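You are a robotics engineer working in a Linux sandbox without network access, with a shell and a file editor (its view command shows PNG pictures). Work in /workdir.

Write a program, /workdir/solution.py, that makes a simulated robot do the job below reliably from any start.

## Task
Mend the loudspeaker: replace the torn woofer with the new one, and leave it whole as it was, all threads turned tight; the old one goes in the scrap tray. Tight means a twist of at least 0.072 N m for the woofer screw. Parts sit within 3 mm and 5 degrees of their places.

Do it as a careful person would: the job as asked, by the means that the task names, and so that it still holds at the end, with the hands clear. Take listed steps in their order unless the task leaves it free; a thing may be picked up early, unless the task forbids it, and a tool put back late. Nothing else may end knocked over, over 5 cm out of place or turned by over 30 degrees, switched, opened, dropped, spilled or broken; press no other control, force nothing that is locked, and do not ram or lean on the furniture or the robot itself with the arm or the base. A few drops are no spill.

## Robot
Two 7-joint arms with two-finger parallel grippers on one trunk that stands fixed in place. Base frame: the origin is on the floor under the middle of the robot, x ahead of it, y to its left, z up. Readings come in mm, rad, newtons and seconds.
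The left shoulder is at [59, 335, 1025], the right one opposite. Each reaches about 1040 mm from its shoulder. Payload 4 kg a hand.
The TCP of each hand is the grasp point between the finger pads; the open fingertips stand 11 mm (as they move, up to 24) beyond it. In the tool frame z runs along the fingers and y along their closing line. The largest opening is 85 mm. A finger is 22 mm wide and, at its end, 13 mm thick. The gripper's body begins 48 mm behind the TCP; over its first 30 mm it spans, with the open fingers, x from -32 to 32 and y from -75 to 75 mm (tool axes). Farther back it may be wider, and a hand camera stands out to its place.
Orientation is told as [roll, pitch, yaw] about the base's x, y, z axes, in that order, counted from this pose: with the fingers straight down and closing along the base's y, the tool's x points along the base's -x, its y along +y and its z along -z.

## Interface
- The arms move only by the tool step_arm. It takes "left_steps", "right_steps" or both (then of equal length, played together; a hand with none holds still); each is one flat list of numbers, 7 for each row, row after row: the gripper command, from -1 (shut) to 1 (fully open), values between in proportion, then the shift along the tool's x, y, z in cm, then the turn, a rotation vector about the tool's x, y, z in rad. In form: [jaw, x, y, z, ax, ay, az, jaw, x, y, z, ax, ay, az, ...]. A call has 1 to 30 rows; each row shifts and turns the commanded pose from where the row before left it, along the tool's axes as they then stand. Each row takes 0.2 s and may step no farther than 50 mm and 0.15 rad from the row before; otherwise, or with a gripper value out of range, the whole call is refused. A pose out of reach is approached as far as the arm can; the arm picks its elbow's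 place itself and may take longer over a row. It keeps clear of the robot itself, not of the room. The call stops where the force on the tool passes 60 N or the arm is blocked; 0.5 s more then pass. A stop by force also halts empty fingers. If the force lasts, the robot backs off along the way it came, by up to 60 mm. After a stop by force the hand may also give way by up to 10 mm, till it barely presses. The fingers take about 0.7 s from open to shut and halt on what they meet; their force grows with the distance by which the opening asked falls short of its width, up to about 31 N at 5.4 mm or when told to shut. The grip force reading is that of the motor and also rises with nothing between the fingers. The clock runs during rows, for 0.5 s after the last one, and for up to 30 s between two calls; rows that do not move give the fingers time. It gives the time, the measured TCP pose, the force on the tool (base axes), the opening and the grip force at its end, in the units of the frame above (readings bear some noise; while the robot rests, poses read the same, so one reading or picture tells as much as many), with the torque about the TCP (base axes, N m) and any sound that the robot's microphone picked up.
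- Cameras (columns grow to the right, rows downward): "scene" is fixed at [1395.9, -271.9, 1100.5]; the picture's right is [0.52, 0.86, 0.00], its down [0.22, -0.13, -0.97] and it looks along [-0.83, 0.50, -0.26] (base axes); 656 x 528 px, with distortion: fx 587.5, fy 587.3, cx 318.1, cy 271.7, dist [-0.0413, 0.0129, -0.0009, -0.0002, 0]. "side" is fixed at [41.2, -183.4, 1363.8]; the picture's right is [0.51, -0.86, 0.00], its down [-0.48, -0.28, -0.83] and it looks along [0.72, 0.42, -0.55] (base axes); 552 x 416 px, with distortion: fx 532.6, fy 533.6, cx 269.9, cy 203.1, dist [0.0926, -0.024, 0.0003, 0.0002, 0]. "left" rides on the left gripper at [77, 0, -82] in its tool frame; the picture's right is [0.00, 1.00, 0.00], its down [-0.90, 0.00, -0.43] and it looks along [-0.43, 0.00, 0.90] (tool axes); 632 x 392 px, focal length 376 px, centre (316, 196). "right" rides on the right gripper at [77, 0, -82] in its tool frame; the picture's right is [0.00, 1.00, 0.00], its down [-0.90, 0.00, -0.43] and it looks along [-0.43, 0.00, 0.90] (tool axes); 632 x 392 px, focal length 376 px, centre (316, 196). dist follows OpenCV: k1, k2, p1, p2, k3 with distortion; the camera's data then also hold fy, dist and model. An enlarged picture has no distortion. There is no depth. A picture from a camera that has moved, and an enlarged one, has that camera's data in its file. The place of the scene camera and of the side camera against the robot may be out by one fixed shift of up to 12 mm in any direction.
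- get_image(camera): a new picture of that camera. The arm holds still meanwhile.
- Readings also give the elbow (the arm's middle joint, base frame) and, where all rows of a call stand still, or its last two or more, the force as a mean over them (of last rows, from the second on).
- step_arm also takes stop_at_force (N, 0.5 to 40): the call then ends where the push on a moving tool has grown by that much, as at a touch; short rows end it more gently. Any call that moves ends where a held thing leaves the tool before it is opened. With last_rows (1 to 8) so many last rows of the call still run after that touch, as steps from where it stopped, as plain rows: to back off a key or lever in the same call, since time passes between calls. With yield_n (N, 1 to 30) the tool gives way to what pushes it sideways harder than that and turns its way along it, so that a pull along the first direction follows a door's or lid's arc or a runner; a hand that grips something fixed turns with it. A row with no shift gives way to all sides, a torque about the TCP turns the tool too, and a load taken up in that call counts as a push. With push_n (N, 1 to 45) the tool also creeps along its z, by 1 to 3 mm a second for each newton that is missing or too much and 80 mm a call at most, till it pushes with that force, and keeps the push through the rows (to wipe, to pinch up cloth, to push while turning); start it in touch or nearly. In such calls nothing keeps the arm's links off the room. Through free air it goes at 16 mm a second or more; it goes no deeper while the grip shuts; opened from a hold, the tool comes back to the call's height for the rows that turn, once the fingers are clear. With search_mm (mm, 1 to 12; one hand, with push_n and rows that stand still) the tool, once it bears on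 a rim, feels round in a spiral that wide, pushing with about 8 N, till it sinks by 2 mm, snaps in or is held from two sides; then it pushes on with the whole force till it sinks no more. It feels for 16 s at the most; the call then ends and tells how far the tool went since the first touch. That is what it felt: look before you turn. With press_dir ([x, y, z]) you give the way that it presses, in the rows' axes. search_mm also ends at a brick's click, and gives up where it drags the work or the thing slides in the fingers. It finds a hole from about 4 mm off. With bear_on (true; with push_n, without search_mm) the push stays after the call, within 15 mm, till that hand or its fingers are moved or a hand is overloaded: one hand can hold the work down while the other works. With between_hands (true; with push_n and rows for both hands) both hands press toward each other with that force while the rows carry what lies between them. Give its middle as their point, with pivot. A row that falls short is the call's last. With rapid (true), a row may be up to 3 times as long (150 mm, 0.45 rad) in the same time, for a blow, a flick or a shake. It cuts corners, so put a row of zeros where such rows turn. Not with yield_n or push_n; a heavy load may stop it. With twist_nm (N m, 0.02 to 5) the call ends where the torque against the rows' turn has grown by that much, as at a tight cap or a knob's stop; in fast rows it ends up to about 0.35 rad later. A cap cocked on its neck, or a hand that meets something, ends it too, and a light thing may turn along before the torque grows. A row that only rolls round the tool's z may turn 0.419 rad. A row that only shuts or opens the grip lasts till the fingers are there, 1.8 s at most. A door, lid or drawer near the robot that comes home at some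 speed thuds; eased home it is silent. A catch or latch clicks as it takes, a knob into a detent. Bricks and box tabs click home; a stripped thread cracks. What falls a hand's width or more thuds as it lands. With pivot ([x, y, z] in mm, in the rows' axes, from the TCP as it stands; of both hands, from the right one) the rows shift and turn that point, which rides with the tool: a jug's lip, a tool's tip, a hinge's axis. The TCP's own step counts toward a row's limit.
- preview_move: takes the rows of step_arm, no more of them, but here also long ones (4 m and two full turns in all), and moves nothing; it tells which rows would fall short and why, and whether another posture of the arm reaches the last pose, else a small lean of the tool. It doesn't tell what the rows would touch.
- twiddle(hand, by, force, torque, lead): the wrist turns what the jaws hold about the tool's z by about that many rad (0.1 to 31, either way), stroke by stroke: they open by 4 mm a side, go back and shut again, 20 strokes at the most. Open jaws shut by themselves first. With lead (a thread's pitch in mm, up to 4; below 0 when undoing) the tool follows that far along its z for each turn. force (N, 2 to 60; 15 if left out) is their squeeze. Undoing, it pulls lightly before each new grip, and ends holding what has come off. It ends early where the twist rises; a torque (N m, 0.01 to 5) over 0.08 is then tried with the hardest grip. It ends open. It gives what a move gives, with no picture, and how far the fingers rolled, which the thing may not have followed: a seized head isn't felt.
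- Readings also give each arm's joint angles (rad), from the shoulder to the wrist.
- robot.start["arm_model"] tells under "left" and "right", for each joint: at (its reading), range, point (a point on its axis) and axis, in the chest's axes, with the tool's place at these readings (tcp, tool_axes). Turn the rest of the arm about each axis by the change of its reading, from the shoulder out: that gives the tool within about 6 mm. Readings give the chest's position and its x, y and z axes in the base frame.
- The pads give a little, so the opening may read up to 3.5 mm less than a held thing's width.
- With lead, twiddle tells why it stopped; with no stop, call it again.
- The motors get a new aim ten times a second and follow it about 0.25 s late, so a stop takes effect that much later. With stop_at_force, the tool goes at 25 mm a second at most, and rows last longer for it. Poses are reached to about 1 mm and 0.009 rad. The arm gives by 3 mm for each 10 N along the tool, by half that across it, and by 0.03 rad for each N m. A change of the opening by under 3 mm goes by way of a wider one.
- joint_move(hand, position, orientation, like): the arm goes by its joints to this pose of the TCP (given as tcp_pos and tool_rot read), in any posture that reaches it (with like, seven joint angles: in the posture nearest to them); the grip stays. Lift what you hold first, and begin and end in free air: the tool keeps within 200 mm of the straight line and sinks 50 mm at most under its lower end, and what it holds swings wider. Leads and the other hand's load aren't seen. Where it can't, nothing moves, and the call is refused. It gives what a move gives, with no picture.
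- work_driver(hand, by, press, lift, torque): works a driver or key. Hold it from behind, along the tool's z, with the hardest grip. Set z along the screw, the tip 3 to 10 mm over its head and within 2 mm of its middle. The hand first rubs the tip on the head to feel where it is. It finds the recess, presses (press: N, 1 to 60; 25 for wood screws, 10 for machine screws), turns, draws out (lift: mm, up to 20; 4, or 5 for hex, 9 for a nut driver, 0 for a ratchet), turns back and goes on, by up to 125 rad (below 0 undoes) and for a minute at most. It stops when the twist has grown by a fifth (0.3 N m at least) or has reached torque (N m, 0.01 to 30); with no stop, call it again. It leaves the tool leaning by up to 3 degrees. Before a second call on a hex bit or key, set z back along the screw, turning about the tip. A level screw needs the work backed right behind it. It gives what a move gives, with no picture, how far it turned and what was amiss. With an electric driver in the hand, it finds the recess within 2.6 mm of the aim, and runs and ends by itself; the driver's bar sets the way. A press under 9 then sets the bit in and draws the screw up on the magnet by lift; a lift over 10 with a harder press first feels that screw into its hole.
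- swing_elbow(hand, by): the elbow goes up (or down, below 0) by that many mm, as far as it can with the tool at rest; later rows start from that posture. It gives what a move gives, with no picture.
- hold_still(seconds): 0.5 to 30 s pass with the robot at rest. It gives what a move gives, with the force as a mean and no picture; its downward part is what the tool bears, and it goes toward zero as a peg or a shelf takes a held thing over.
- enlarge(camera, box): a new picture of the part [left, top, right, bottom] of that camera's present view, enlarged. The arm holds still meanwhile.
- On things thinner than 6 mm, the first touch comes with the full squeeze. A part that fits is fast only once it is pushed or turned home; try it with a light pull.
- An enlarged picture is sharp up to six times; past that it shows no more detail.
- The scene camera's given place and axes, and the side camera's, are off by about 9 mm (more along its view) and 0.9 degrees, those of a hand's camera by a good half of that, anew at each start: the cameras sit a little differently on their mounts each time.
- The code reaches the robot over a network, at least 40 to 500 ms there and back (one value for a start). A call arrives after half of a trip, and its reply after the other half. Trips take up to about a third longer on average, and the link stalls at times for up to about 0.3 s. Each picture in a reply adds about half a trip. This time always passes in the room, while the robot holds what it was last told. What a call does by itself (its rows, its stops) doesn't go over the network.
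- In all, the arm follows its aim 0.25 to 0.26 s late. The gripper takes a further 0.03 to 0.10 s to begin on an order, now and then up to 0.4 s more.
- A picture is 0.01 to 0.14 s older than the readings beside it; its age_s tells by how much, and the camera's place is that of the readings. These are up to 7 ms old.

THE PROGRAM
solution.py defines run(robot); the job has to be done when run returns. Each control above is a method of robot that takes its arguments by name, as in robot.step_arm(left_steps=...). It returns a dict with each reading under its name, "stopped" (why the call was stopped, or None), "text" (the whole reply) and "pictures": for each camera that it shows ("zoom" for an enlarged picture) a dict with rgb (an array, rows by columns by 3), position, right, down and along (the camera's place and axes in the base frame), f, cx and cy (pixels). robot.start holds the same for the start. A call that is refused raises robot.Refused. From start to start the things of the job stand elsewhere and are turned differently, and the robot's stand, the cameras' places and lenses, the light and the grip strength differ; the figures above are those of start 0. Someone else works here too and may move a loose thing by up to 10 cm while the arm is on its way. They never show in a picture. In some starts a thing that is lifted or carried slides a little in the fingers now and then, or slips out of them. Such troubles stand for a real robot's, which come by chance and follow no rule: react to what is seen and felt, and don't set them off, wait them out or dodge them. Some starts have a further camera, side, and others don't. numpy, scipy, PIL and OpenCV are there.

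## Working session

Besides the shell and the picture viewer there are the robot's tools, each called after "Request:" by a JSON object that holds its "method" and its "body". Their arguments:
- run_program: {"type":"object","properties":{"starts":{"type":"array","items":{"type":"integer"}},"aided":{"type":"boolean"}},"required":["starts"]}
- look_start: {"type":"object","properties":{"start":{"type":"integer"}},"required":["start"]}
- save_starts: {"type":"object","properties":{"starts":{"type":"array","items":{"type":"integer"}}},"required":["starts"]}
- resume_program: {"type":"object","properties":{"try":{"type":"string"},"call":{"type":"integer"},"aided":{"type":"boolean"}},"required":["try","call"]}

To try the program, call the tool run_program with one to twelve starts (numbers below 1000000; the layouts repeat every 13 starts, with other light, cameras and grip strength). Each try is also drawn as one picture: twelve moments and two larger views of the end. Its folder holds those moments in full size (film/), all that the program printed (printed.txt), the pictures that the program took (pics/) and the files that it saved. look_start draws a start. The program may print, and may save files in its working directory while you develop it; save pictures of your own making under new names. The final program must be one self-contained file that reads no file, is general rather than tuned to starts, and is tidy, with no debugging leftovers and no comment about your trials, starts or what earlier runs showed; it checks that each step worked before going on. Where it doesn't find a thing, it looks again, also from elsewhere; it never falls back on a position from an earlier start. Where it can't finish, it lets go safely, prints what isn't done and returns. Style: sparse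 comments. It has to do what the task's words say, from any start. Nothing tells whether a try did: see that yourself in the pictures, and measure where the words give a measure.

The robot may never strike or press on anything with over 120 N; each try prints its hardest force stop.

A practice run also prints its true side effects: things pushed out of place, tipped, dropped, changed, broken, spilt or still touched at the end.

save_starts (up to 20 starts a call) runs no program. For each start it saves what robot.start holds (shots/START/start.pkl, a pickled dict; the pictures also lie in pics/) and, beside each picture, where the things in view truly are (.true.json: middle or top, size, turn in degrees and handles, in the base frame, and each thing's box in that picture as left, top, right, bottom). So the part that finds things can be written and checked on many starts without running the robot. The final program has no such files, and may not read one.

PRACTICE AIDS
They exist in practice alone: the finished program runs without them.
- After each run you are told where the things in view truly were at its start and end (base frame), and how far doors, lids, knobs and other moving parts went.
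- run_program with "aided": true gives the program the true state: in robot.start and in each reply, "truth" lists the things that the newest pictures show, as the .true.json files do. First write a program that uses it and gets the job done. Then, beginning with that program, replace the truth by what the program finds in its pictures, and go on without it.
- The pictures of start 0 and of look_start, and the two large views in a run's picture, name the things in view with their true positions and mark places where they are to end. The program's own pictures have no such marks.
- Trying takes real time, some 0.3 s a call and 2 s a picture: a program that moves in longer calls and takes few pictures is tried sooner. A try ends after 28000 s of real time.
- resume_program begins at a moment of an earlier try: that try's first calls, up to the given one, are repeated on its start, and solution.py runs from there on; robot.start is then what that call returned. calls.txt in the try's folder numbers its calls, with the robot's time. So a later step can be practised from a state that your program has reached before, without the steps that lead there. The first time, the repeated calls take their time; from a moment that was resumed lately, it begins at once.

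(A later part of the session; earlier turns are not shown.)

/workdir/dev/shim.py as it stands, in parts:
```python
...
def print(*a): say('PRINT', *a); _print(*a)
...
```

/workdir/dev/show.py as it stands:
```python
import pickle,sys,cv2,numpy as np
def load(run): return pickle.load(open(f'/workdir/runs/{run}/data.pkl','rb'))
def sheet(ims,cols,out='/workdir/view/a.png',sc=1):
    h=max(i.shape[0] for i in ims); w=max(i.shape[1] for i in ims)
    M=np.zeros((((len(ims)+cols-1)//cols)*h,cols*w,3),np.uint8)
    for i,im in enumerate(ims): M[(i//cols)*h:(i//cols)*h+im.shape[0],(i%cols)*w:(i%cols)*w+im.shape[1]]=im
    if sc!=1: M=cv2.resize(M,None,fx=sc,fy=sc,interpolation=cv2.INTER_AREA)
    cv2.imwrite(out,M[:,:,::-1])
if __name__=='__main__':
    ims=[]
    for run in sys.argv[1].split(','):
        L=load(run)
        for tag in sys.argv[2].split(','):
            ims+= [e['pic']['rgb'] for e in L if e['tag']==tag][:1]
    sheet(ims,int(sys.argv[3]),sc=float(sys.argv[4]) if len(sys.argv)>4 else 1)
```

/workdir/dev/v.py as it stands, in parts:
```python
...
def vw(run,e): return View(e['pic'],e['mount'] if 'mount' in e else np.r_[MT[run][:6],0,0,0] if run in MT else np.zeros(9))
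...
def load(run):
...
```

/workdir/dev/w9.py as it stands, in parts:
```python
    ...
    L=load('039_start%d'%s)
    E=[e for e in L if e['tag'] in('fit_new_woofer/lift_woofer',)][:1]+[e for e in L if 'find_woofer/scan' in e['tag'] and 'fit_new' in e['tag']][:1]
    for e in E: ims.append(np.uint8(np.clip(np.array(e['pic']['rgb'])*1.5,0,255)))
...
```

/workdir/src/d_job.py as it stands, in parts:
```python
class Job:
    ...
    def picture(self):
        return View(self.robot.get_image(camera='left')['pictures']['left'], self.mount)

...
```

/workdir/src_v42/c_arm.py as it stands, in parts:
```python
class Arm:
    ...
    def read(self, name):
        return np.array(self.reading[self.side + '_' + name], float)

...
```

```bash
cd /workdir && ls runs/045_start132 runs/045_start132/film; cat dev/lg.sh; cat dev/build.sh; cat dev/retry.py
```

```text
runs/045_start132:
calls.txt
data.pkl
film
film.png
log.txt
pics
printed.txt
solution.py

runs/045_start132/film:
00_0s.png
01_25s.png
02_58s.png
03_100s.png
04_128s.png
05_165s.png
06_213s.png
07_268s.png
08_336s.png
09_463s.png
10_575s.png
11_703s.png
#!/bin/bash
# lg.sh run from to : compact log between call numbers
awk -v a=$2 -v b=$3 '/^  [0-9]+ /{n=$1} n>=a && n<=b' /workdir/runs/$1/log.txt | sed -E 's/  +/ /g; s/\[ /[/g; s/ \]/]/g; s/stop_at_force/saf/; s/\x27//g; s/ screws \[\(/ S (/' | cut -c1-${4:-190}
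#!/bin/bash
cd /workdir
cat src/[a-z]_*.py > solution.py
[ "$1" = debug ] && cat dev/shim.py >> solution.py
[ -n "$2" ] && cat "$2" >> solution.py
python -c "import runpy; runpy.run_path('solution.py')" && wc -l solution.py
import sys,glob,re,collections
rows={}
for d in sorted(sum([glob.glob('/workdir/runs/%s_start*'%r) for r in sys.argv[1:]],[])):
    c=collections.Counter(); notes=[]
    for l in open(d+'/log.txt'):
        m=re.match(r'\s+\d+ (get_image|enlarge) (\S*)',l)
        if m: c[m[2]]+=1
        if '!!' in l:
            t=l.split('!!')[1].strip()
            if not re.fullmatch(r"\[('TOUCH'|'TWIST[^']*'|, )*\]",t): notes.append(l.split()[0]+':'+l.split()[2].split('/')[-1]+':'+t[2:45])
        if l.startswith('#MOVED') and 'electric' not in l and 'torn' not in l: notes.append(re.sub(r'\s+',' ',l[1:75]))
        if l.startswith('PRINT stop'): notes.append(l.strip())
    rows[d.split('/')[-1]]=c,notes
keys=set().union(*[c for c,_ in rows.values()])
med={k:sorted(c[k] for c,_ in rows.values())[len(rows)//2] for k in keys}
for r,(c,n) in rows.items():
    print(r,{k:c[k]-med[k] for k in keys if c[k]!=med[k]},*n,sep=' | ')
```

View /workdir/runs/045_start132/film.png

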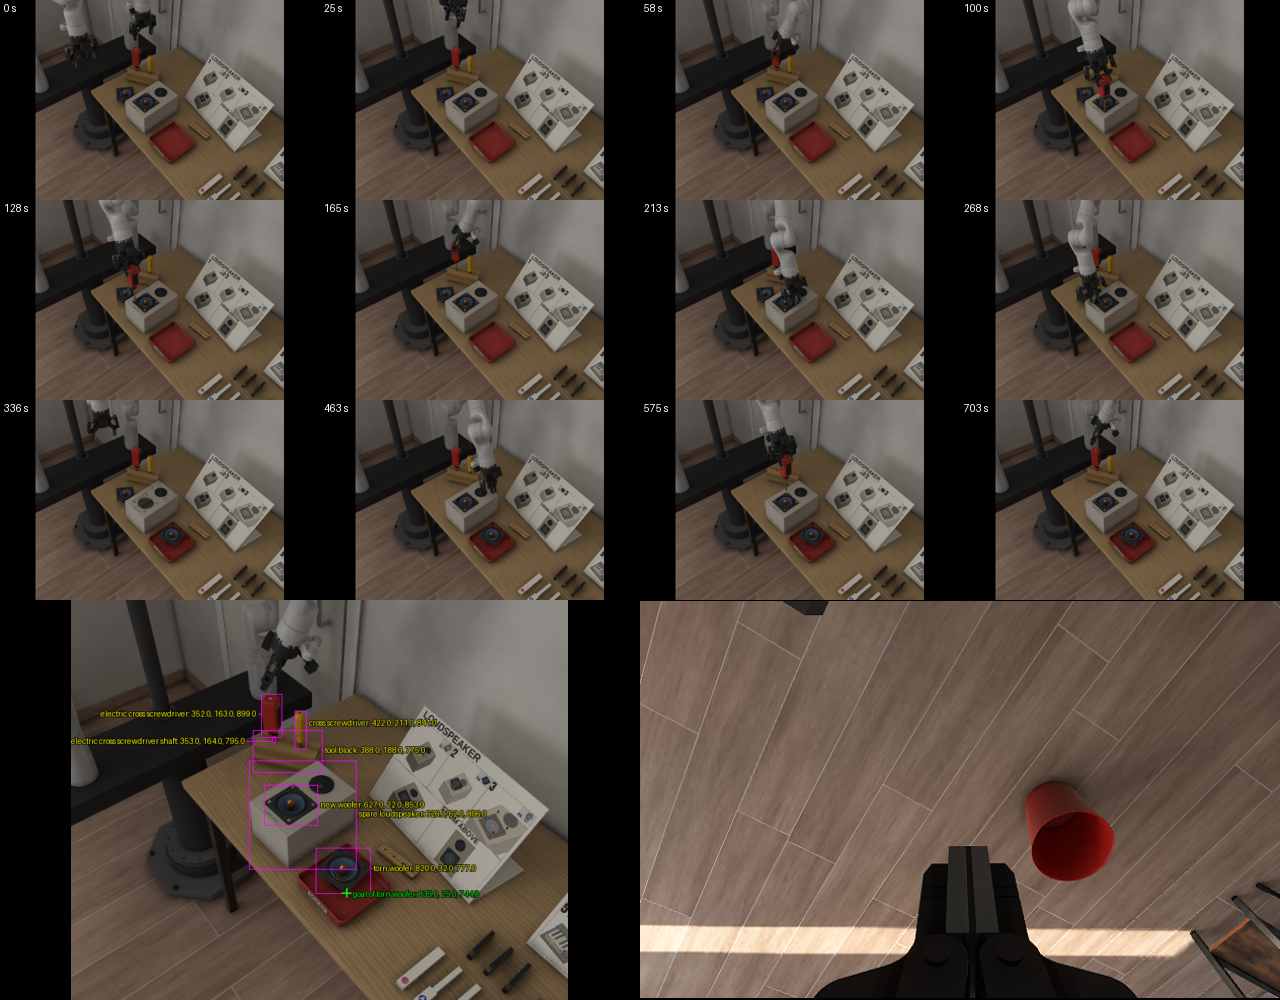

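View /workdir/runs/045_start127/film.png

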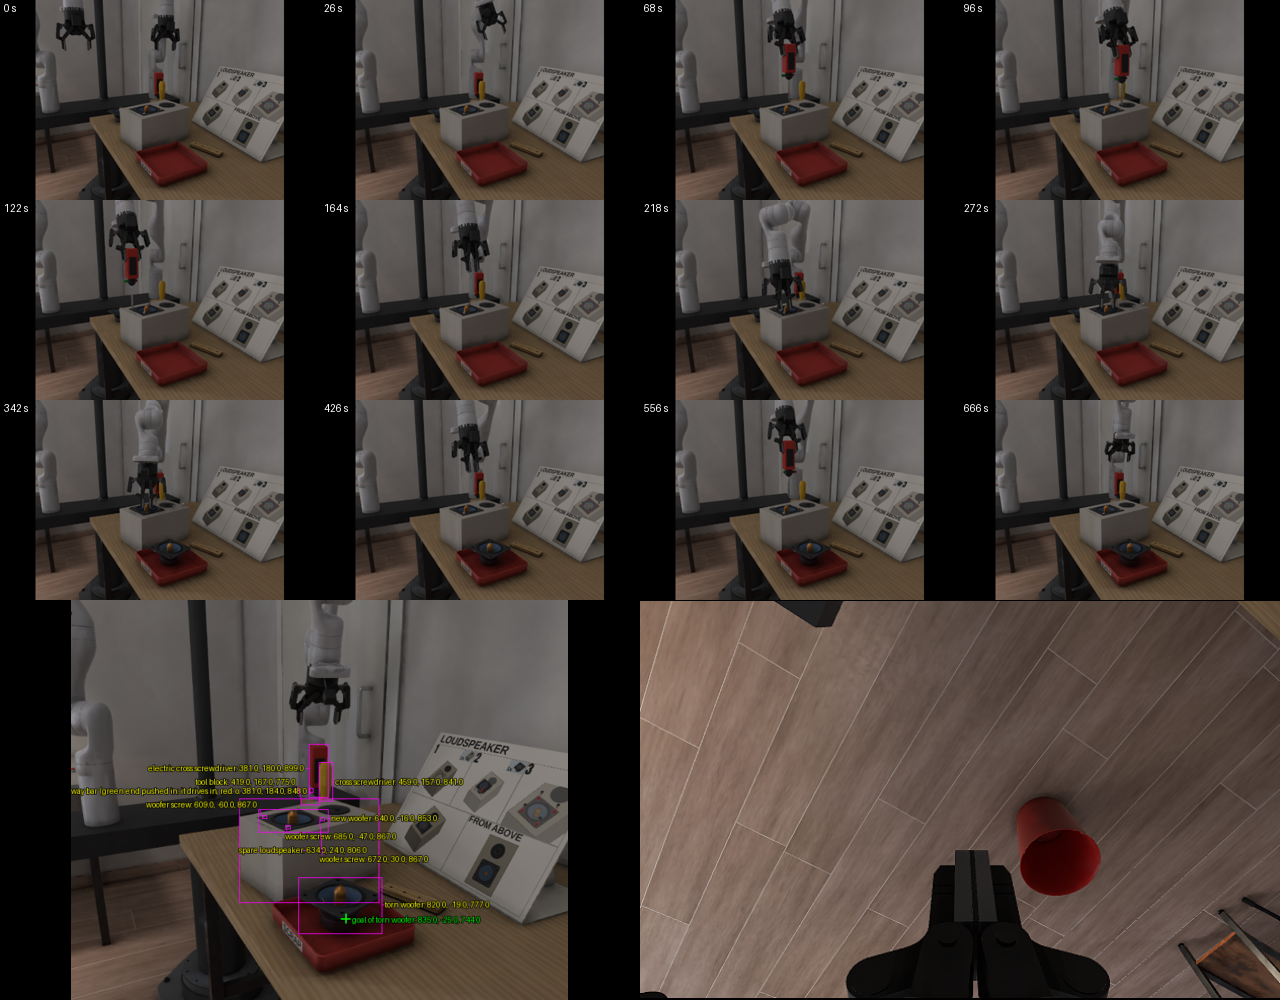

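```bash
cd /workdir && grep -n "twist" runs/045_start132/log.txt | sed -E 's/  +/ /g' | cut -c1-260; ls runs/045_start132/pics | tail -12; cat dev/v.py | head -60
```

```text
531: 339 587 tighten l 30 {'push_n': 10, 'twist_nm': 0.13} [ 587.7 58.2 1069. ] F [ 1.1 -0.6 -1.8] Tz 0.06 w 42.1 j 1.32 2.34 !! ['TWIST stopped in row 23 ']
533: 340 589 tighten l 10 {'push_n': 4, 'twist_nm': 0.13} [ 587.7 58.5 1069. ] F [-0.1 -0.4 -2.1] Tz 0.22 w 42.1 j 1.34 2.45 !! ['TWIST stopped in row 5 (']
549: 349 607 tighten l 30 {'push_n': 10, 'twist_nm': 0.13} [ 668.5 -16.2 1068.7] F [-1. -0.9 -1. ] Tz 0.09 w 42.1 j 0.85 2.44 !! ['TWIST stopped in row 24 ']
551: 350 608 tighten l 10 {'push_n': 4, 'twist_nm': 0.13} [ 668.4 -16. 1068.7] F [-0.7 -0.2 -0.4] Tz 0.19 w 42.1 j 0.87 2.52 !! ['TWIST stopped in row 4 (']
565: 357 624 tighten l 30 {'push_n': 10, 'twist_nm': 0.13} [ 665.2 61.3 1068.8] F [ 0.2 -0.4 -0.9] Tz 0.11 w 42.1 j 1.04 2.39 !! ['TWIST stopped in row 22 ']
567: 358 626 tighten l 10 {'push_n': 4, 'twist_nm': 0.13} [ 665.2 61.8 1068.8] F [ 0.3 -0.6 -0.8] Tz 0.17 w 42.1 j 1.07 2.47 !! ['TWIST stopped in row 4 (']
583: 367 644 tighten l 30 {'push_n': 10, 'twist_nm': 0.13} [ 590.7 -20.1 1068.8] F [ 0.3 -0.1 -1.5] Tz 0.03 w 42.1 j 1.18 2.38 !! ['TWIST stopped in row 26 ']
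585: 368 646 tighten l 10 {'push_n': 4, 'twist_nm': 0.13} [ 590.5 -19.8 1068.8] F [ 0.8 -0.3 -1.2] Tz 0.16 w 42.1 j 1.20 2.47 !! ['TWIST stopped in row 5 (']
421_left.json
421_left.png
425_left.json
425_left.png
426_left.json
426_left.png
428_left.json
428_left.png
435_left.json
435_left.png
436_left.json
436_left.png
import sys,pickle,glob,time; sys.path.insert(0,'/workdir/dev')
from show import load,sheet
for f in sorted(glob.glob('/workdir/src/[a-c]_*.py')): exec(open(f).read())
np.set_printoptions(suppress=True,precision=2,linewidth=200)
R16=['016_start%d'%i for i in (13,14,15,16,17,18,19,20,21,22,24)]
def tr(e,name):
    for t in e['truth'] or []:
        if t['name']==name: return t
def toolpose(e,side='left'):
    r=e['read']; return np.array(r[side+'_tcp_pos']),Rotation.from_euler('xyz',r[side+'_tool_rot']).as_matrix()@FLIP
def tags(L,*t): return [e for e in L if e['tag'] in t]
def flat(v,place,reach,grain):
    s=np.arange(-round(reach/grain),round(reach/grain)+1)*grain
    P=place.origin+s[None,:,None]*place.R[:,0]+s[::-1,None,None]*place.R[:,1]
    return np.uint8(np.nan_to_num(v.sample(v.pixel(P))))
def draw(v,outline,origin,R,col=(0,255,0),im=None,k=1):
    if im is None: im=cv2.resize(np.array(v.picture['rgb']),None,fx=k,fy=k,interpolation=cv2.INTER_CUBIC)
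    for p in v.pixel(origin+outline[:,:3]@R.T):
        q=(p+0.5)*k-0.5
        if abs(q).max()<5000: cv2.circle(im,(int(round(q[0]*8)),int(round(q[1]*8))),6,col,-1,cv2.LINE_AA,3)
    return im
MT=pickle.load(open('/workdir/dev/mounts.pkl','rb'))
def vw(run,e): return View(e['pic'],e['mount'] if 'mount' in e else np.r_[MT[run][:6],0,0,0] if run in MT else np.zeros(9))
def tplace(e,name,z):
    t=tr(e,name); return Place(level(t.get('centre',t.get('top')),z),t['yaw']*DEG)
def grid(im,reach,grain,step):
    im=im.copy(); n=round(reach/grain)
    for s in np.arange(-(reach//step)*step,reach+1e-6,step):
        k=int(round(s/grain))+n
        im[k,::6]=(0,255,0); im[::6,k]=(0,255,0)
    return im
def dpose(e):
    s=tr(e,'electric cross screwdriver shaft'); d=tr(e,'electric cross screwdriver')
    if not s or not d: return None
    tip=np.array(s['pivot']); z=np.array(d['centre'])-tip; z/=np.linalg.norm(z); x=heading(d['yaw']*DEG); x-=z*(x@z); x/=np.linalg.norm(x)
    return tip,np.array([x,np.cross(z,x),z]).T
def moved(o,d): o=o.copy(); o[:,:3]+=d; return o

def load(run):
    out=[]
    with open(f'/workdir/runs/{run}/data.pkl','rb') as f:
        while True:
            try: e=pickle.load(f)
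            except EOFError: break
            if isinstance(e,list): return e
            e['pic']['rgb']=cv2.imdecode(e['pic']['rgb'],1); out.append(e)
    return out
```

```bash
cd /workdir && grep -n "fit_new_woofer" runs/045_start135/log.txt | awk '{print $2, $4}' | awk '{k=$2; if(k!=p){print $1,k}; p=k}' | tr '\n' ';' | sed 's/fit_new_woofer\///g' | cut -c1-3000
```

```text
196 find_cabinet;198 scan_for/scan;200 lift_woofer;210 seat_woofer/carry;211 seat_woofer;214 seat_woofer/feed;284 seat_woofer/carry;285 seat_woofer;288 seat_woofer/feed;319 seat_woofer;321 find_cabinet;323 set_down;325 find_cabinet;327 find_woofer/scan;329 lift_woofer;339 seat_woofer/carry;340 seat_woofer;344 seat_woofer/feed;416 seat_woofer/carry;417 seat_woofer;421 seat_woofer/feed;460 seat_woofer;462 find_cabinet;
```

```bash
cd /workdir && dev/lg.sh 045_start135 196 250 170 | sed 's/fit_new_woofer\///'
```

```text
 196 329 find_cabinet l 8 [522.1 8.8 1021.6] F [0.3 -0.3 -0.1] Tz 0.02 w 85.2 j 1.41 0.03 
 197 get_image find_cabinet
# settle OPEN_CABINET [566.42 -64.4 871.11] -1.9 sup 0.72
# cabinet [566.42 -64.4 871.11] -1.94 sup 0.72
 198 336 scan_for/scan l 27 [285.7 -79.3 1130.4] F [0.5 -0.6 0.5] Tz 0.0 w 85.2 j 1.12 2.37 
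 199 get_image scan_for/scan
# search WOOFER [325.9 -67.13 792.11] 34.4 sup 0.99
 200 344 lift_woofer l 30 [321.2 -67.7 982.7] F [0.4 0.3 0.6] Tz -0.01 w 33.5 j 1.66 -1.20 
 201 345 lift_woofer l 5 [317.7 -67.8 848.6] F [0.1 0.8 0.1] Tz -0.01 w 33.5 j 1.85 -1.32 
 202 get_image lift_woofer
# settle WOOFER [325.7 -66.7 792.11] 34.3 sup 0.79
# settle WOOFER [325.97 -66.72 795.61] 32.0 sup 0.29
# search WOOFER [325.23 -66.47 795.61] 34.1 sup 0.29
 203 347 lift_woofer l 2 [320.5 -66.2 837.] F [0.4 0.8 0.2] Tz 0.02 w 33.5 j 1.87 -1.32 
 204 349 lift_woofer l 6 {saf: 4} [322.8 -66. 817.5] F [0.1 -0.1 -0.8] Tz -0.01 w 33.5 j 1.88 -1.33 
 205 350 lift_woofer l 2 [322.7 -66.3 816.1] F [-0.2 -0.2 0.1] Tz 0.0 w 33.5 j 1.88 -1.33 
 206 351 lift_woofer l 2 [319.5 -66.2 814.5] F [-0.2 0.1 -0.5] Tz -0.04 w 33.5 j 1.89 -1.34 
# put miss [-0.5 0.3 -0.86]
 207 353 lift_woofer l 4 [319.5 -66.3 814.7] F [-0.4 -0.7 -0.4] Tz -0.02 w 19.6 j 1.89 -1.34 
 208 355 lift_woofer l 5 {saf: 14} [319.2 -67.1 826.5] F [-0.5 -0.1 -4.7] Tz -0.02 w 19.6 j 1.87 -1.33 
 209 357 lift_woofer l 6 [320. -65.7 877.6] F [-0.6 0.4 -5.1] Tz 0.03 w 19.6 j 1.83 -1.28 
 210 361 seat_woofer/carry l 16 [560.8 -60.5 977.2] F [-0.1 0.2 -4.] Tz -0.03 w 19.6 j 1.21 -0.05 
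 211 get_image seat_woofer
# free WOOFER [566.2 -63.91 954.4] sup 0.66
# woofer [-3.45 0.11 23.76] moved [-3.6 -0.08 0.33] tilt [0.34 -0.1]
# settle BOX [566.76 -64.42 871.11] -2.0 sup 0.47
 212 363 seat_woofer l 3 [564.1 -63.2 952.4] F [-0.3 -0.3 -4.4] Tz 0.0 w 19.6 j 1.24 -0.05 
# put miss [0.02 -0.81 0.48]
 213 366 seat_woofer l 13 {saf: 3} [563.9 -62. 906.2] F [0.1 0. -3.4] Tz 0.0 w 19.6 j 1.32 -0.05 
 214 367 seat_woofer/feed l 2 [563.6 -60.3 901.2] F [0.5 -0.2 -4.6] Tz -0.03 w 19.6 j 1.33 -0.05 
 215 368 seat_woofer/feed l 2 [564.2 -62.8 900.] F [0.1 0.6 -4.] Tz -0.04 w 19.6 j 1.33 -0.07 
 216 370 seat_woofer/feed l 2 [563.7 -62.1 901.6] F [0. 0.7 -4.] Tz -0.01 w 19.6 j 1.33 -0.07 
 217 371 seat_woofer/feed l 2 [563.7 -62.7 900.5] F [0.1 -0.4 -4.2] Tz 0.0 w 19.6 j 1.33 -0.06 
# put miss [-0.42 -0.28 -0.42]
 218 372 seat_woofer/feed l 6 {saf: 2} [563.8 -63.3 898.3] F [0.5 0.8 -4.] Tz -0.01 w 19.6 j 1.33 -0.06 !! [TOUCH]
 219 373 seat_woofer/feed l 2 [564.3 -63.6 900.3] F [-0.6 0.3 -4.2] Tz 0.0 w 19.6 j 1.32 -0.06 
 220 375 seat_woofer/feed l 2 [565.1 -62.8 900.3] F [-0.2 0.7 -3.7] Tz -0.01 w 19.6 j 1.33 -0.06 
 221 376 seat_woofer/feed l 2 [564. -62.5 899.6] F [0.5 0.7 -4.2] Tz -0.02 w 19.6 j 1.33 -0.07 
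 222 377 seat_woofer/feed l 2 [563.3 -62.2 900.2] F [0.7 -0.4 -5.2] Tz -0.05 w 19.6 j 1.34 -0.07 
# put miss [0.13 0.22 -0.08]
 223 379 seat_woofer/feed l 6 {saf: 2} [563.2 -62.1 897.9] F [-0.2 -0.3 -3.6] Tz -0.02 w 19.6 j 1.34 -0.07 !! [TOUCH]
 224 380 seat_woofer/feed l 2 [562.6 -61.6 899.7] F [-0.2 -0.5 -4.3] Tz 0.03 w 19.6 j 1.34 -0.07 
 225 381 seat_woofer/feed l 2 [563.5 -62.5 899.6] F [0.2 0.8 -4.8] Tz 0.03 w 19.6 j 1.33 -0.07 
 226 382 seat_woofer/feed l 2 [563.6 -63.7 899.4] F [-0.5 0.7 -3.9] Tz 0.02 w 19.6 j 1.33 -0.06 
 227 383 seat_woofer/feed l 2 [564. -63.6 900.6] F [0.1 0. -4.] Tz -0.03 w 19.6 j 1.32 -0.06 
# put miss [-0.05 -0.33 0.69]
 228 385 seat_woofer/feed l 6 {saf: 2} [563.6 -63.5 898.8] F [0. 0.8 -4.] Tz 0.0 w 19.6 j 1.33 -0.06 !! [TOUCH]
 229 386 seat_woofer/feed l 2 [564.4 -64. 901.2] F [0.2 0.1 -4.8] Tz -0.01 w 19.6 j 1.32 -0.06 
 230 387 seat_woofer/feed l 2 [565.7 -62.4 902.] F [0.2 0. -3.3] Tz 0.01 w 19.6 j 1.32 -0.06 
 231 388 seat_woofer/feed l 2 [564.6 -62.8 901.5] F [0.2 -0.1 -3.8] Tz 0.0 w 19.6 j 1.32 -0.06 
 232 389 seat_woofer/feed l 2 [564.8 -63. 900.4] F [-0.3 -0.2 -4.6] Tz 0.02 w 19.6 j 1.32 -0.06 
 233 390 seat_woofer/feed l 2 [564.5 -61.6 901.5] F [-0.1 0.2 -3.9] Tz 0.0 w 19.6 j 1.33 -0.06 
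# put miss [-0.35 0.87 0.7]
 234 392 seat_woofer/feed l 6 {saf: 2} [564.4 -62.4 898.4] F [0.9 0.4 -4.9] Tz 0.02 w 19.6 j 1.33 -0.06 !! [TOUCH]
 235 393 seat_woofer/feed l 2 [563.4 -61.8 901.3] F [-0.8 -0.1 -3.1] Tz 0.0 w 19.6 j 1.33 -0.06 
 236 394 seat_woofer/feed l 2 [563.3 -61.6 901.] F [0.9 -0.2 -3.8] Tz 0.02 w 19.6 j 1.33 -0.06 
 237 395 seat_woofer/feed l 2 [564.7 -61. 900.] F [0.1 -0.7 -3.7] Tz 0.01 w 19.6 j 1.34 -0.06 
 238 396 seat_woofer/feed l 2 [563.5 -61.4 900.5] F [-0.4 0.6 -4.3] Tz -0.01 w 19.6 j 1.34 -0.06 
 239 398 seat_woofer/feed l 2 [563.6 -61.5 900.2] F [0.4 0.4 -4.5] Tz -0.01 w 19.6 j 1.33 -0.06 
# put miss [-0.49 0.23 -0.21]
 240 399 seat_woofer/feed l 6 {saf: 2} [564.2 -62.3 897.6] F [1. 0.3 -3.1] Tz -0.02 w 19.6 j 1.33 -0.06 !! [TOUCH]
 241 400 seat_woofer/feed l 2 [563.7 -62.1 901.4] F [-0.4 0.4 -3.7] Tz -0.03 w 19.6 j 1.32 -0.06 
 242 402 seat_woofer/feed l 2 [562.6 -62.3 900.] F [-0.2 -0.7 -5.1] Tz 0.02 w 19.6 j 1.34 -0.06 
# put miss [0.1 -0.09 0.43]
 243 403 seat_woofer/feed l 5 {saf: 2} [562.3 -62.4 897.1] F [-1. 0.7 -2.] Tz -0.03 w 19.6 j 1.34 -0.06 !! [TOUCH]
 244 405 seat_woofer/feed l 2 [562.4 -62.1 898.9] F [0.4 0.8 -4.5] Tz 0.0 w 19.6 j 1.34 -0.06 
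 245 406 seat_woofer/feed l 2 [565.1 -62. 898.7] F [0.4 0.3 -3.9] Tz -0.04 w 19.6 j 1.33 -0.06 
 246 407 seat_woofer/feed l 2 [566.1 -61. 899.6] F [-0.3 0.3 -4.7] Tz -0.02 w 19.6 j 1.33 -0.06 
 247 408 seat_woofer/feed l 2 [564.7 -60.5 898.1] F [-0.2 -0.7 -3.8] Tz 0.01 w 19.6 j 1.34 -0.06 
 248 409 seat_woofer/feed l 2 [565.2 -60.6 899.1] F [-0.3 -0.2 -3.5] Tz -0.02 w 19.6 j 1.32 -0.06 
# put miss [-0.07 0.81 -0.03]
 249 411 seat_woofer/feed l 5 {saf: 2} [565.5 -61.3 897.3] F [-0.6 0. -2.5] Tz 0.02 w 19.6 j 1.32 -0.06 !! [TOUCH]
 250 412 seat_woofer/feed l 2 [565.6 -62.3 900.] F [0.5 0.2 -3.4] Tz 0.01 w 19.6 j 1.32 -0.06 
```

```bash
cd /workdir && cat dev/shim.py
```

```text
# ---------------------------------------------------------------- debug shim
import sys, pickle, time, traceback
np.set_printoptions(suppress=True, precision=2, linewidth=220)
_T = {}; _S = []; _N = [0, 0.0]; _JOB = []
def say(*a):
    with open('log.txt', 'a') as f: f.write(' '.join(str(v) for v in a) + '\n')
def _stack():
    f = sys._getframe(1); names = []
    while f:
        n = f.f_code.co_name
        if hasattr(Job, n) and not n.startswith('_') and n not in ('mend', 'picture', 'enlarged', 'travel', 'find_bearings', 'drive_screws', 'undo_screws', 'take_out_screws', 'put_in_screws', 'tighten_screws'): names.append(n)
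        f = f.f_back
    return '/'.join(names[::-1])
def _learn(rep):
    sc = [t for t in rep.get('truth') or [] if t['name'] == 'woofer screw']
    if 'truth' in rep: _S[:] = sc
    for t in rep.get('truth') or []:
        o = _T.get(t['name']); j = _JOB[0] if _JOB else None
        if o and 'centre' in t and t['name'] in ('spare loudspeaker', 'tool block', 'scrap tray', 'cross screwdriver', 'leaflet', 'screw stand', 'new woofer', 'torn woofer', 'electric cross screwdriver') and 'centre' in o:
            d = np.array(t['centre']) - o['centre']; held = j and j.hand.holding and j.hand.holding in t['name'] and t['name'] != 'cross screwdriver'
            if (np.linalg.norm(d) > 1.5 or abs(t['tilt'] - o['tilt']) > 2) and not held and 'woofer' + 'x' not in t['name']: say('#MOVED', t['name'], t['centre'], d, t['yaw'], 'tilt', t['tilt'], 'since', o['n'])
        _T[t['name']] = dict(t, n=_N[0])
_DROP = {}; _PATH = [0.0]
def _inject(s, name, kw):
    """practice only: open the fingers by themselves after a set path with a thing in the hand"""
    j = _JOB[0] if _JOB else None
    if not j or name != 'step_arm' or 'left_steps' not in kw: return kw
    what = j.hand.holding
    if not what or not _DROP.get(what) or len(kw) > 1: return kw
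    rows = np.reshape(kw['left_steps'], (-1, 7)).copy(); path = np.cumsum(10 * np.linalg.norm(rows[:, 1:4], axis=1))
    if path[-1] < _DROP[what][0]:
        _DROP[what][0] -= path[-1]; return kw
    k = int(np.argmax(path >= _DROP[what].pop(0)))
    rows = rows[:k + 2]; rows[k:, 0] = (s.last['left_width'] + 14) / 42.5 - 1
    rows = np.vstack([rows[:25], [[rows[-1, 0], 0, 0, 0, 0, 0, 0]], [[-1, 0, 0, 0, 0, 0, 0]] * 4])
    if k > 23: rows[23:26, 0] = (s.last['left_width'] + 14) / 42.5 - 1
    say('#DROP', what, 'row', k)
    return dict(left_steps=[float(v) for v in rows.ravel()])
class Spy:
    def __init__(s, robot): s.r = robot; s.start = robot.start; s.Refused = robot.Refused; s.last = robot.start; _learn(robot.start)
    def __getattr__(s, name):
        def call(**kw):
            kw = _inject(s, name, kw)
            rep = getattr(s.r, name)(**kw); _N[0] += 1; _learn(rep); tag = _stack()
            if 'left_tcp_pos' in rep:
                s.last = rep; _N[1] = rep['clock']; side = 'right' if 'right_steps' in kw else kw.get('hand', 'left')
                m = [l[:150] for l in rep['text'].split('\n') if l and not l.startswith(('left_', 'right_', 'chest', 'clock', 'truth')) and 'allow a turn' not in l]
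                m = ['TOUCH' if 'changed by as much' in l else 'TWIST ' + l[:18] if 'torque grew' in l else l for l in m]
                o = {k: v for k, v in kw.items() if not k.endswith('_steps') and k != 'press_dir'}
                say(' ', _N[0], '%.0f' % rep['clock'], tag, side[0], len(kw.get(side + '_steps', [])) // 7, o or '', np.array(rep[side + '_tcp_pos']), 'F', np.array(rep[side + '_force']), 'Tz', rep[side + '_torque'][2], 'w', rep[side + '_width'], 'j %.2f %.2f' % tuple(rep[side + '_joint angles'][3::3]), '!! ' + str(m) if m else '')
            else:
                j = _JOB[0]; pic = list(rep['pictures'].values())[0]; pic = dict(pic, rgb=cv2.imencode('.png', pic['rgb'])[1])
                with open('data.pkl', 'ab') as f:
                    pickle.dump(dict(n=_N[0], tag=tag, kind=name, pic=pic, truth=rep.get('truth'), mount=j.mount, table=j.table, cabinet=j.cabinet and (j.cabinet.origin, j.cabinet.yaw), read={k: v for k, v in s.last.items() if k.startswith(('left_', 'right_'))}), f)
                say(' ', _N[0], name, tag)
            return rep
        return call
def _wrap(cls, name, after):
    inner = getattr(cls, name)
    def outer(s, *a, **k):
        r = inner(s, *a, **k)
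        try: after(s, r, *a, **k)
        except Exception as e: say('shim', name, repr(e))
        return r
    setattr(cls, name, outer)
def _name(o): return next((k for k, v in globals().items() if v is o), '?')
def _cab(j, r, *a, **k):
    t = _T.get('spare loudspeaker')
    if not t: return say('# cabinet', j.cabinet.origin, '%.2f' % (j.cabinet.yaw / DEG), 'sup %.2f' % j.cabinet.support)
    t = _T['spare loudspeaker']; c = Place(level(t['centre'], 870), t['yaw'] * DEG).at(0, -40)
    say('# cabinet', j.cabinet.origin, '%.2f' % (j.cabinet.yaw / DEG), 'sup %.2f' % j.cabinet.support, 'err', j.cabinet.origin - c, t['yaw'], 'screws', [((j.cabinet.R.T @ (s['centre'] - j.cabinet.origin)).round(1).tolist(), s['tilt']) for s in _S])
def _drv(j, r, view):
    t = _T.get('electric cross screwdriver shaft'); tip = view.in_room(j.tip, j.driver_axes)[0]
    say('# driver', j.tip, j.driver_axes[:, 2], 'err', tip - t['pivot'] if t and t['n'] == _N[0] else None)
def _wfr(j, r, view, held):
    o, R = view.in_room(*r)
    if not _T: return say('# woofer', r[0], 'moved', r[0] - held[0], 'tilt', R[:2, 2] / DEG)
    t = min((_T[n] for n in ('new woofer', 'torn woofer') if n in _T), key=lambda t: np.linalg.norm(t['centre'] - o))
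    say('# woofer', r[0], 'moved', r[0] - held[0], 'tilt', R[:2, 2] / DEG, 'err', o - t['centre'] - 18 * UP, t['tilt'], 'yaw %.1f' % (np.arctan2(R[1, 0], R[0, 0]) / DEG), t['yaw'])
def _press(a, r, *x, **k):
    j = _JOB[0]; tip = a.at(j.tip); c = j.cabinet; q = c.R.T @ (tip - c.origin); q[:2] -= 39 * np.sign(q[:2]); say('#    tip', q)
def _put(a, r, point, target, *x, **k): say('#    put miss', a.at(point) - target)
_wrap(Job, 'measure_driver', _drv); _wrap(Arm, 'press', _press); _wrap(Job, 'find_cabinet', _cab); _wrap(Job, 'measure_woofer', _wfr); _wrap(Arm, 'put', _put)
_wrap(Job, 'calibrate', lambda j, r: say('# mount', j.mount * [1, 1, 1, 1e3, 1e3, 1e3, 1, 1, 1], 'table %.2f' % j.table))
_wrap(Job, 'feed', lambda j, r, point, goal, *a: say('# feed', r, j.hand.at(point) - goal))
_wrap(View, 'search', lambda v, r, o, *a: say('# search', _name(o), r.origin, '%.1f' % (r.yaw / DEG), 'sup %.2f' % r.support))
_wrap(View, 'settle', lambda v, r, o, *a: say('#    settle', _name(o), r.origin, '%.1f' % (r.yaw / DEG), 'sup %.2f' % r.support) if sys._getframe(2).f_code.co_name != 'search' else None)
_wrap(View, 'settle_free', lambda v, r, o, *a: say('#    free', _name(o), r[0], 'sup %.2f' % r[2]) if o is not SCREW else None)
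def _head(j, r, head, *a):
    t = min(_S, key=lambda t: np.linalg.norm(t['centre'] - head)) if _S else None
    say('# head', None if r is None else (r - head)[:2], 'true', t and (t['centre'] - head + 8 * UP, t['tilt'], t['yaw']))
_wrap(Job, 'see_head', _head)
def _lean(j, r, grip):
    t = min(_S, key=lambda t: np.linalg.norm(t['centre'] - grip)) if _S else None
    say('# lean', r / DEG, 'true', t and (t['centre'] - grip + 5.5 * UP, t['tilt']))
_wrap(Job, 'screw_lean', _lean)
_wrap(Job, '__init__', lambda j, r, *a: _JOB.insert(0, j))
_run = run
_print = print
def print(*a): say('PRINT', *a); _print(*a)
def run(robot):
    try: _run(Spy(robot))
    except Exception: say(traceback.format_exc()); raise
```

```bash
cd /workdir && dev/lg.sh 045_start135 196 465 170 | sed 's/fit_new_woofer\///' | grep -E "saf: 2|^#( feed| woofer| cabinet| settle| search| free)|put miss" | awk '/put miss/{pm=$0; next} {if(/saf: 2/) {print $1,$6,$7,$8,$9,$10,$11,$12,$13,$14,$15,$16,$17,pm} else print}' | sed 's/# put miss//; s/{saf: 2}//' | cut -c1-120
```

```text
# settle OPEN_CABINET [566.42 -64.4 871.11] -1.9 sup 0.72
# cabinet [566.42 -64.4 871.11] -1.94 sup 0.72
# search WOOFER [325.9 -67.13 792.11] 34.4 sup 0.99
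# settle WOOFER [325.7 -66.7 792.11] 34.3 sup 0.79
# settle WOOFER [325.97 -66.72 795.61] 32.0 sup 0.29
# search WOOFER [325.23 -66.47 795.61] 34.1 sup 0.29
# free WOOFER [566.2 -63.91 954.4] sup 0.66
# woofer [-3.45 0.11 23.76] moved [-3.6 -0.08 0.33] tilt [0.34 -0.1]
# settle BOX [566.76 -64.42 871.11] -2.0 sup 0.47
218  [563.8 -63.3 898.3] F [0.5 0.8 -4.] Tz -0.01 w  [-0.42 -0.28 -0.42]
223  [563.2 -62.1 897.9] F [-0.2 -0.3 -3.6] Tz -0.02 w  [0.13 0.22 -0.08]
228  [563.6 -63.5 898.8] F [0. 0.8 -4.] Tz 0.0 w  [-0.05 -0.33 0.69]
234  [564.4 -62.4 898.4] F [0.9 0.4 -4.9] Tz 0.02 w  [-0.35 0.87 0.7]
240  [564.2 -62.3 897.6] F [1. 0.3 -3.1] Tz -0.02 w  [-0.49 0.23 -0.21]
243  [562.3 -62.4 897.1] F [-1. 0.7 -2.] Tz -0.03 w  [0.1 -0.09 0.43]
249  [565.5 -61.3 897.3] F [-0.6 0. -2.5] Tz 0.02 w  [-0.07 0.81 -0.03]
255  [562.7 -64.1 898.7] F [-0.4 -0.3 -4.9] Tz -0.06 w  [-0.76 0.05 -0.07]
261  [562.2 -61.5 897.2] F [-0.2 0. -4.1] Tz 0.0 w  [0.4 0.09 0.38]
267  [565.1 -61.8 898.5] F [-1.2 0.9 -3.8] Tz 0.02 w  [-0.5 0.34 -0.31]
272  [563.2 -63.2 897.5] F [0.1 0.7 -3.7] Tz -0.02 w  [0.24 -0.08 0.02]
276  [564.1 -61.3 896.7] F [0.8 -0.8 -3.7] Tz -0.04 w  [-0.08 -0.25 -0.01]
282  [564.6 -62.8 899.] F [-2.1 2.8 -3.1] Tz -0.02 w  [-0.75 0.72 0.38]
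# feed False [0.76 -0.46 3.46]
# free WOOFER [570.19 -66.68 958.6] sup 0.67
# woofer [-3.44 0.12 23.73] moved [0.01 0.02 -0.03] tilt [-1.57 1.35]
# settle BOX [566.6 -64.54 871.11] -2.0 sup 0.46
292  [565.4 -62.2 897.2] F [0.1 0.6 -2.8] Tz 0.0 w  [1.02 0.17 0.05]
295  [564.4 -63.6 897.8] F [-0.3 -0.5 -3.7] Tz -0.02 w  [-0.04 -0.36 -0.02]
298  [564.2 -63.2 898.2] F [-0.4 -0.2 -3.2] Tz 0.01 w  [-0. 0.11 0.62]
303  [565.1 -63.2 899.3] F [-1.2 1. -3.6] Tz -0.05 w  [0.32 -0.21 -0.2]
307  [564.7 -62.4 898.] F [-0.1 -0.3 -3.2] Tz -0.04 w  [-0.3 -0.06 0.41]
312  [562.6 -63.9 897.9] F [0.3 0.7 -3.] Tz -0.04 w  [-0.11 0.13 -0.5]
318  [565.9 -61.9 896.7] F [0. 0.1 -3.6] Tz 0.0 w  [-0.19 -0.36 0.49]
# feed True [1.44 1.08 0.74]
# settle CABINET [566.91 -64.61 871.11] -1.9 sup 0.66
# cabinet [566.91 -64.61 871.11] -1.91 sup 0.66
# settle CONE [570.43 -64.51 872.11] 0.0 sup 0.60
# settle BOX [566.47 -64.45 871.11] -1.9 sup 0.69
# cabinet [566.47 -64.45 871.11] -1.90 sup 0.69
# search CONE [585.36 -56.49 792.11] 0.0 sup 0.00
# search CONE [572.08 38.24 872.11] 0.0 sup 0.21
# search CONE [538.34 -56.6 922.11] 0.0 sup 0.22
# search CONE [654.89 -58.81 792.11] 0.0 sup 0.07
# search CONE [572.08 38.24 872.11] 0.0 sup 0.21
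# search CONE [652.11 -37.42 922.11] 0.0 sup 0.33
# search CONE [515.34 63.41 792.11] 0.0 sup 0.11
# search CONE [572.08 38.24 872.11] 0.0 sup 0.21
# search CONE [540.18 46.54 922.11] 0.0 sup 0.12
# search CONE [508.51 61.08 792.11] 0.0 sup 0.11
# search CONE [483.62 49.31 872.11] 0.0 sup 0.08
# search CONE [474.81 44.25 922.11] 0.0 sup 0.07
# search CONE [583.87 -115.89 792.11] 0.0 sup 0.08
# search CONE [570.68 -65.01 872.11] 0.0 sup 0.53
# search CONE [538.34 -56.6 922.11] 0.0 sup 0.22
# search CONE [755.16 -48.34 792.11] 0.0 sup 0.29
# search CONE [700.01 -55.49 872.11] 0.0 sup 0.31
# search CONE [652.11 -37.42 922.11] 0.0 sup 0.33
# search CONE [467.12 -91.73 792.11] 0.0 sup 0.00
# search CONE [445.66 -176.4 872.11] 0.0 sup 0.06
# search CONE [423.93 -150.71 922.11] 0.0 sup 0.07
# search CONE [497.25 179.21 792.11] 0.0 sup 0.14
# search CONE [546.44 137.98 872.11] 0.0 sup 0.14
# search CONE [464. 137.35 922.11] 0.0 sup 0.07
# search CONE [597.24 -122.3 792.11] 0.0 sup 0.12
# search CONE [700.05 -55.49 872.11] 0.0 sup 0.31
# search CONE [620.96 -113.49 922.11] 0.0 sup 0.18
# search CONE [413.03 67.94 792.11] 0.0 sup 0.04
# search CONE [399.78 58.62 872.11] 0.0 sup 0.00
# search CONE [357.28 28.61 922.11] 0.0 sup 0.00
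# search CONE [694.66 111.2 792.11] 0.0 sup 0.12
# search CONE [659.45 111.85 872.11] 0.0 sup 0.11
# search CONE [618.81 103.71 922.11] 0.0 sup 0.11
# search CONE [583.87 -115.89 792.11] 0.0 sup 0.08
# search CONE [548.23 -105.05 872.11] 0.0 sup 0.10
# search CONE [505.56 -188. 922.11] 0.0 sup 0.03
# search CONE [442.07 151.38 792.11] 0.0 sup 0.14
# search CONE [469.54 155.5 872.11] 0.0 sup 0.11
# search CONE [463.91 136.62 922.11] 0.0 sup 0.07
# settle WOOFER [570.74 -65. 872.11] -1.1 sup 0.46
# settle WOOFER [570.64 -65.45 875.61] -1.5 sup 0.54
# free WOOFER [567.33 -65.67 953.72] sup 0.67
# woofer [-5.02 -0.09 26.54] moved [-4.38 0.24 2.38] tilt [-1.29 -0.07]
# settle BOX [566.81 -64.5 871.11] -2.0 sup 0.49
348  [565.9 -63.3 900.9] F [-0.8 0.1 -2.9] Tz -0.01 w  [-0.38 0.46 0.93]
351  [565.4 -62.9 900.4] F [-1. 0.2 -3.] Tz 0.01 w  [-0.06 -0.22 0.4]
356  [565.2 -64. 902.2] F [-0.1 1.3 -4.4] Tz 0.04 w  [-0.16 -0.32 0.2]
362  [565.6 -63.7 902.1] F [-0.1 0.4 -4.3] Tz -0.03 w  [-1.11 -0.41 -0.5]
368  [565.9 -63. 901.] F [-0.8 0. -4.5] Tz 0.03 w  [-0.36 -0.71 0.21]
374  [563.5 -64.1 900.5] F [-0.5 0.5 -3.4] Tz -0.03 w  [-0.26 0.84 0.4]
380  [566.6 -62.2 901.1] F [-0.3 0.7 -3.9] Tz 0.04 w  [0. 0.11 0.2]
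385  [565.4 -64.3 902.3] F [-1.1 0.1 -4.4] Tz -0.01 w  [-0.1 0.18 -0.]
391  [565. -62.3 901.1] F [-0.9 -0.3 -3.] Tz 0.03 w  [-0.07 0.01 -0.4]
397  [567.1 -62.4 902.8] F [0. -0.1 -4.5] Tz -0.02 w  [0.73 0.81 0.41]
402  [564.4 -64.2 901.] F [0. -0.2 -3.6] Tz 0.0 w  [-0.32 -0.12 0.6]
408  [565. -63.6 900.8] F [0.2 0.4 -2.6] Tz -0.03 w  [-0.3 -0.17 -0.51]
414  [566. -63.5 902.7] F [-1.3 0.2 -3.] Tz 0.03 w  [-0.58 0.55 0.3]
# feed False [0.58 -1.74 5.63]
# free WOOFER [568.34 -68.75 956.22] sup 0.68
# woofer [-5. -0.05 26.58] moved [0.02 0.04 0.04] tilt [-0.43 0.62]
# settle BOX [566.72 -64.55 871.11] -2.0 sup 0.47
425  [565.3 -63.7 900.9] F [0.4 -0.5 -2.5] Tz -0.01 w  [-0.15 -0.41 -1.22]
428  [564.4 -63. 900.6] F [-0.7 1.4 -4.2] Tz -0.02 w  [0.21 -0.15 0.8]
433  [565. -64.5 902.3] F [0.4 0.1 -4.6] Tz -0.01 w  [0.24 -0.29 0.21]
437  [566.5 -63.2 901.7] F [-1.1 1.1 -4.3] Tz 0.01 w  [-0.2 -0.1 -0.11]
443  [565.6 -63.2 901.] F [-1. 0.1 -2.9] Tz -0.01 w  [-0.94 -0.47 0.4]
446  [564. -63.7 901.3] F [0.2 -0.7 -2.7] Tz 0.0 w  [-0.06 -0.3 0.01]
449  [566.7 -62.1 900.9] F [-0.7 1.1 -3.9] Tz -0.03 w  [0.28 0.09 0.6]
455  [565.3 -64.5 901.8] F [-0.3 0. -4.9] Tz 0.02 w  [0.02 0.54 -0.11]
459  [564.1 -62.6 899.] F [0. 0.3 -4.9] Tz -0.04 w  [-0.3 -0.08 -0.2]
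# feed True [-1.54 0.75 -0.12]
# settle CABINET [566.65 -64.92 871.11] -1.9 sup 0.70
# cabinet [566.65 -64.92 871.11] -1.91 sup 0.70
# settle CONE [567.02 -65.16 872.11] 0.0 sup 1.00
# settle CABINET [566.7 -64.83 871.11] -2.0 sup 0.76
# cabinet [566.7 -64.83 871.11] -2.03 sup 0.76
```

```bash
cd /workdir && for r in runs/045_start* runs/037_start* runs/044_start*; do echo -n "${r#runs/} "; grep -E '^# woofer|free WOOFER|^# feed' $r/log.txt | head -3 | sed -E 's/  +/ /g; s/\[ /[/g; s/ \]/]/g; s/# free WOOFER \[[^]]*\]//; s/# woofer//; s/# feed//' | tr '\n' ' '; echo " n_feed $(grep -c 'seat_woofer/feed.*stop_at' $r/log.txt)"; done | cut -c1-220
```

```text
045_start125  sup 0.64  [-1.1 0.22 24.01] moved [-0.12 0.64 0.03] tilt [-0.31 -0.41]  True [0.47 -0.36 0.16]  n_feed 1
045_start126  sup 0.66  [-0.51 0.12 24.89] moved [-0.11 0.33 0.36] tilt [-0.46 -0.05]  True [0.16 0. -0.5]  n_feed 1
045_start127  sup 0.66  [-0.47 0.22 24.98] moved [-0.17 -0.05 0.94] tilt [0.73 -0.24]  True [-0.19 -0.16 -0.31]  n_feed 3
045_start128  sup 0.66  [-0.77 0.16 24.94] moved [0.01 -0.54 0.78] tilt [-0.03 0.74]  True [-0.28 0.35 -0.69]  n_feed 5
045_start129  sup 0.66  [-0.19 0.17 24.44] moved [-0.1 -0.09 0.33] tilt [-0.46 -0.38]  True [-0.15 0.33 -0.15]  n_feed 1
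045_start130  sup 0.63  [-0.98 0.11 24.71] moved [-0.33 0.3 0.54] tilt [-0.3 -0.41]  True [0.35 -0.69 0.19]  n_feed 3
045_start131  sup 0.64  [-0.71 -0. 24.24] moved [-0.34 0.15 1.] tilt [0.11 0.73]  True [0.27 -0.43 -0.67]  n_feed 1
045_start132  sup 0.65  [0.06 -0.03 25.27] moved [0.15 -0.16 0.55] tilt [-0.1 0.65]  True [-0.69 -0.11 0.1]  n_feed 2
045_start133  sup 0.63  [-1.27 -0. 24.23] moved [-0.38 0.01 0.59] tilt [-0.26 -0.05]  True [0.25 -0.76 -0.49]  n_feed 1
045_start134  sup 0.64  [-0.81 0.24 24.16] moved [-0.18 -0.11 0.21] tilt [0.52 -0.23]  True [0.92 0.46 -0.11]  n_feed 1
045_start135  sup 0.66  [-3.45 0.11 23.76] moved [-3.6 -0.08 0.33] tilt [0.34 -0.1]  False [0.76 -0.46 3.46]  n_feed 42
045_start136  sup 0.66  [-0.87 0.15 25.17] moved [-0.1 0.14 0.58] tilt [-0.06 -0.22]  True [-0.4 -0.76 0.04]  n_feed 1
037_start113  sup 0.66  [-0.81 0.16 23.96] moved [0.13 0.15 0.18] tilt [-0.32 -0.13]  True [0.19 -0.05 -0.04]  n_feed 0
037_start114  sup 0.66  [-1. -0.03 24.07] moved [-0.08 -0.09 0.42] tilt [0.32 0.3]  True [0.23 -0.1 -0.28]  n_feed 0
037_start115  sup 0.66  [-1.01 0.14 24.23] moved [-0.4 0.04 0.29] tilt [0.07 0.1]  True [-0.44 -0. 0.27]  n_feed 0
037_start116  sup 0.66  [-0.61 0.22 24.48] moved [0.06 0.34 0.05] tilt [-0.8 -0.11]  True [-0.31 -0.67 0.32]  n_feed 0
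037_start117  sup 0.71  [0.01 0.01 24.64] moved [0.23 -0.1 0.99] tilt [-0.01 -0.18]  True [0.6 -0.41 -0.66]  n_feed 0
037_start118  sup 0.66  [-0.84 -0.05 24.96] moved [-0.34 -0.23 0.5] tilt [0.16 -0.06]  True [-0.05 0.06 -0.34]  n_feed 0
037_start119  n_feed 0
037_start120  sup 0.62  [-0.37 0.08 23.65] moved [-0.17 0.54 0.36] tilt [-0.13 -0.46]  True [0.39 -0.15 -0.29]  n_feed 0
037_start121  sup 0.66  [-1.22 0.01 24.67] moved [-0.38 0.15 0.57] tilt [0.24 -0.34]  True [0.4 -0.68 -0.62]  n_feed 0
037_start122  sup 0.65  [-1.08 -0.2 25.18] moved [-0.47 -0.56 0.84] tilt [0.32 0.52]  True [0.6 0.3 -0.43]  n_feed 0
037_start123  n_feed 0
037_start124  sup 0.64  [-0.78 0.08 24.63] moved [0.19 0.28 0.53] tilt [-0.49 -0.15]  True [-0.44 -0.23 -0.24]  n_feed 0
044_start208  sup 0.65  [-0.55 0.35 24.16] moved [-0.24 0.27 0.49] tilt [0.03 -0.56] err [-0.02 -0.37 -0.84] 0 yaw 91.7 -88.0  True [0.44 0.52 -0.19]  n_feed 2
044_start211  sup 0.65  [-1.55 -0.08 24.23] moved [-0.49 -0.22 0.47] tilt [-0.26 -0.19] err [0.63 0.12 -0.62] 0 yaw 0.1 -180.0  True [-0.68 -0.03 -0.25]  n_feed 2
044_start212  sup 0.66  [-1.21 -0.11 25.17] moved [-0.35 0.68 0.39] tilt [0.23 -0.11] err [0.31 -0.47 -1.02] 0 yaw 80.5 -99.0  True [-0.6 0.53 -0.25]  n_feed 2
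044_start213  sup 0.69  [-0.34 -0.39 24.02] moved [-0.03 -0.52 0.21] tilt [0.62 0.1] err [0.42 -0.41 -1.23] 0 yaw -1.6 -92.0  True [0.25 0.12 0.04]  n_feed 1
044_start214  sup 0.64  [-0.59 -0.03 23.99] moved [-0.21 0.32 0.99] tilt [0.2 0.35] err [-0.62 -0.38 -0.95] 0 yaw 0.9 -179.0  True [-0.07 -0.27 -0.2]  n_feed 4
044_start215  sup 0.65  [-1.22 0.35 24.42] moved [-0.5 0.83 0.57] tilt [-0.29 -0.57] err [-0.51 0.33 -0.92] 0 yaw 85.1 -95.0  True [-0.12 -0.35 -0.2]  n_feed 4
```

```bash
cd /workdir && cat > /tmp/p1.py <<'E'
exec(open('/workdir/dev/v.py').read())
L=load('045_start135')
ims=[]
for e in L:
    if e['n'] in (211,322,340,463):
        v=vw('',e); im=cv2.resize(np.array(v.picture['rgb']),None,fx=1,fy=1)
        ims.append(im); print(e['n'],e['tag'],e['mount'],e['table'])
sheet(ims,2) if False else None
a=np.vstack([np.hstack(ims[:2]),np.hstack(ims[2:4])])
cv2.imwrite('/workdir/view/a.png',a[...,::-1])
E
python /tmp/p1.py
```

```text
211 fit_new_woofer/seat_woofer [-1.73  8.5   1.62  0.   -0.    0.01  0.23  0.08  1.47] 741.1068414007306
322 fit_new_woofer/find_cabinet [-1.73  8.5   1.62  0.   -0.    0.01  0.23  0.08  1.47] 741.1068414007306
340 fit_new_woofer/seat_woofer [-1.73  8.5   1.62  0.   -0.    0.01  0.23  0.08  1.47] 741.1068414007306
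463 fit_new_woofer/find_cabinet [-1.73  8.5   1.62  0.   -0.    0.01  0.23  0.08  1.47] 741.1068414007306
```

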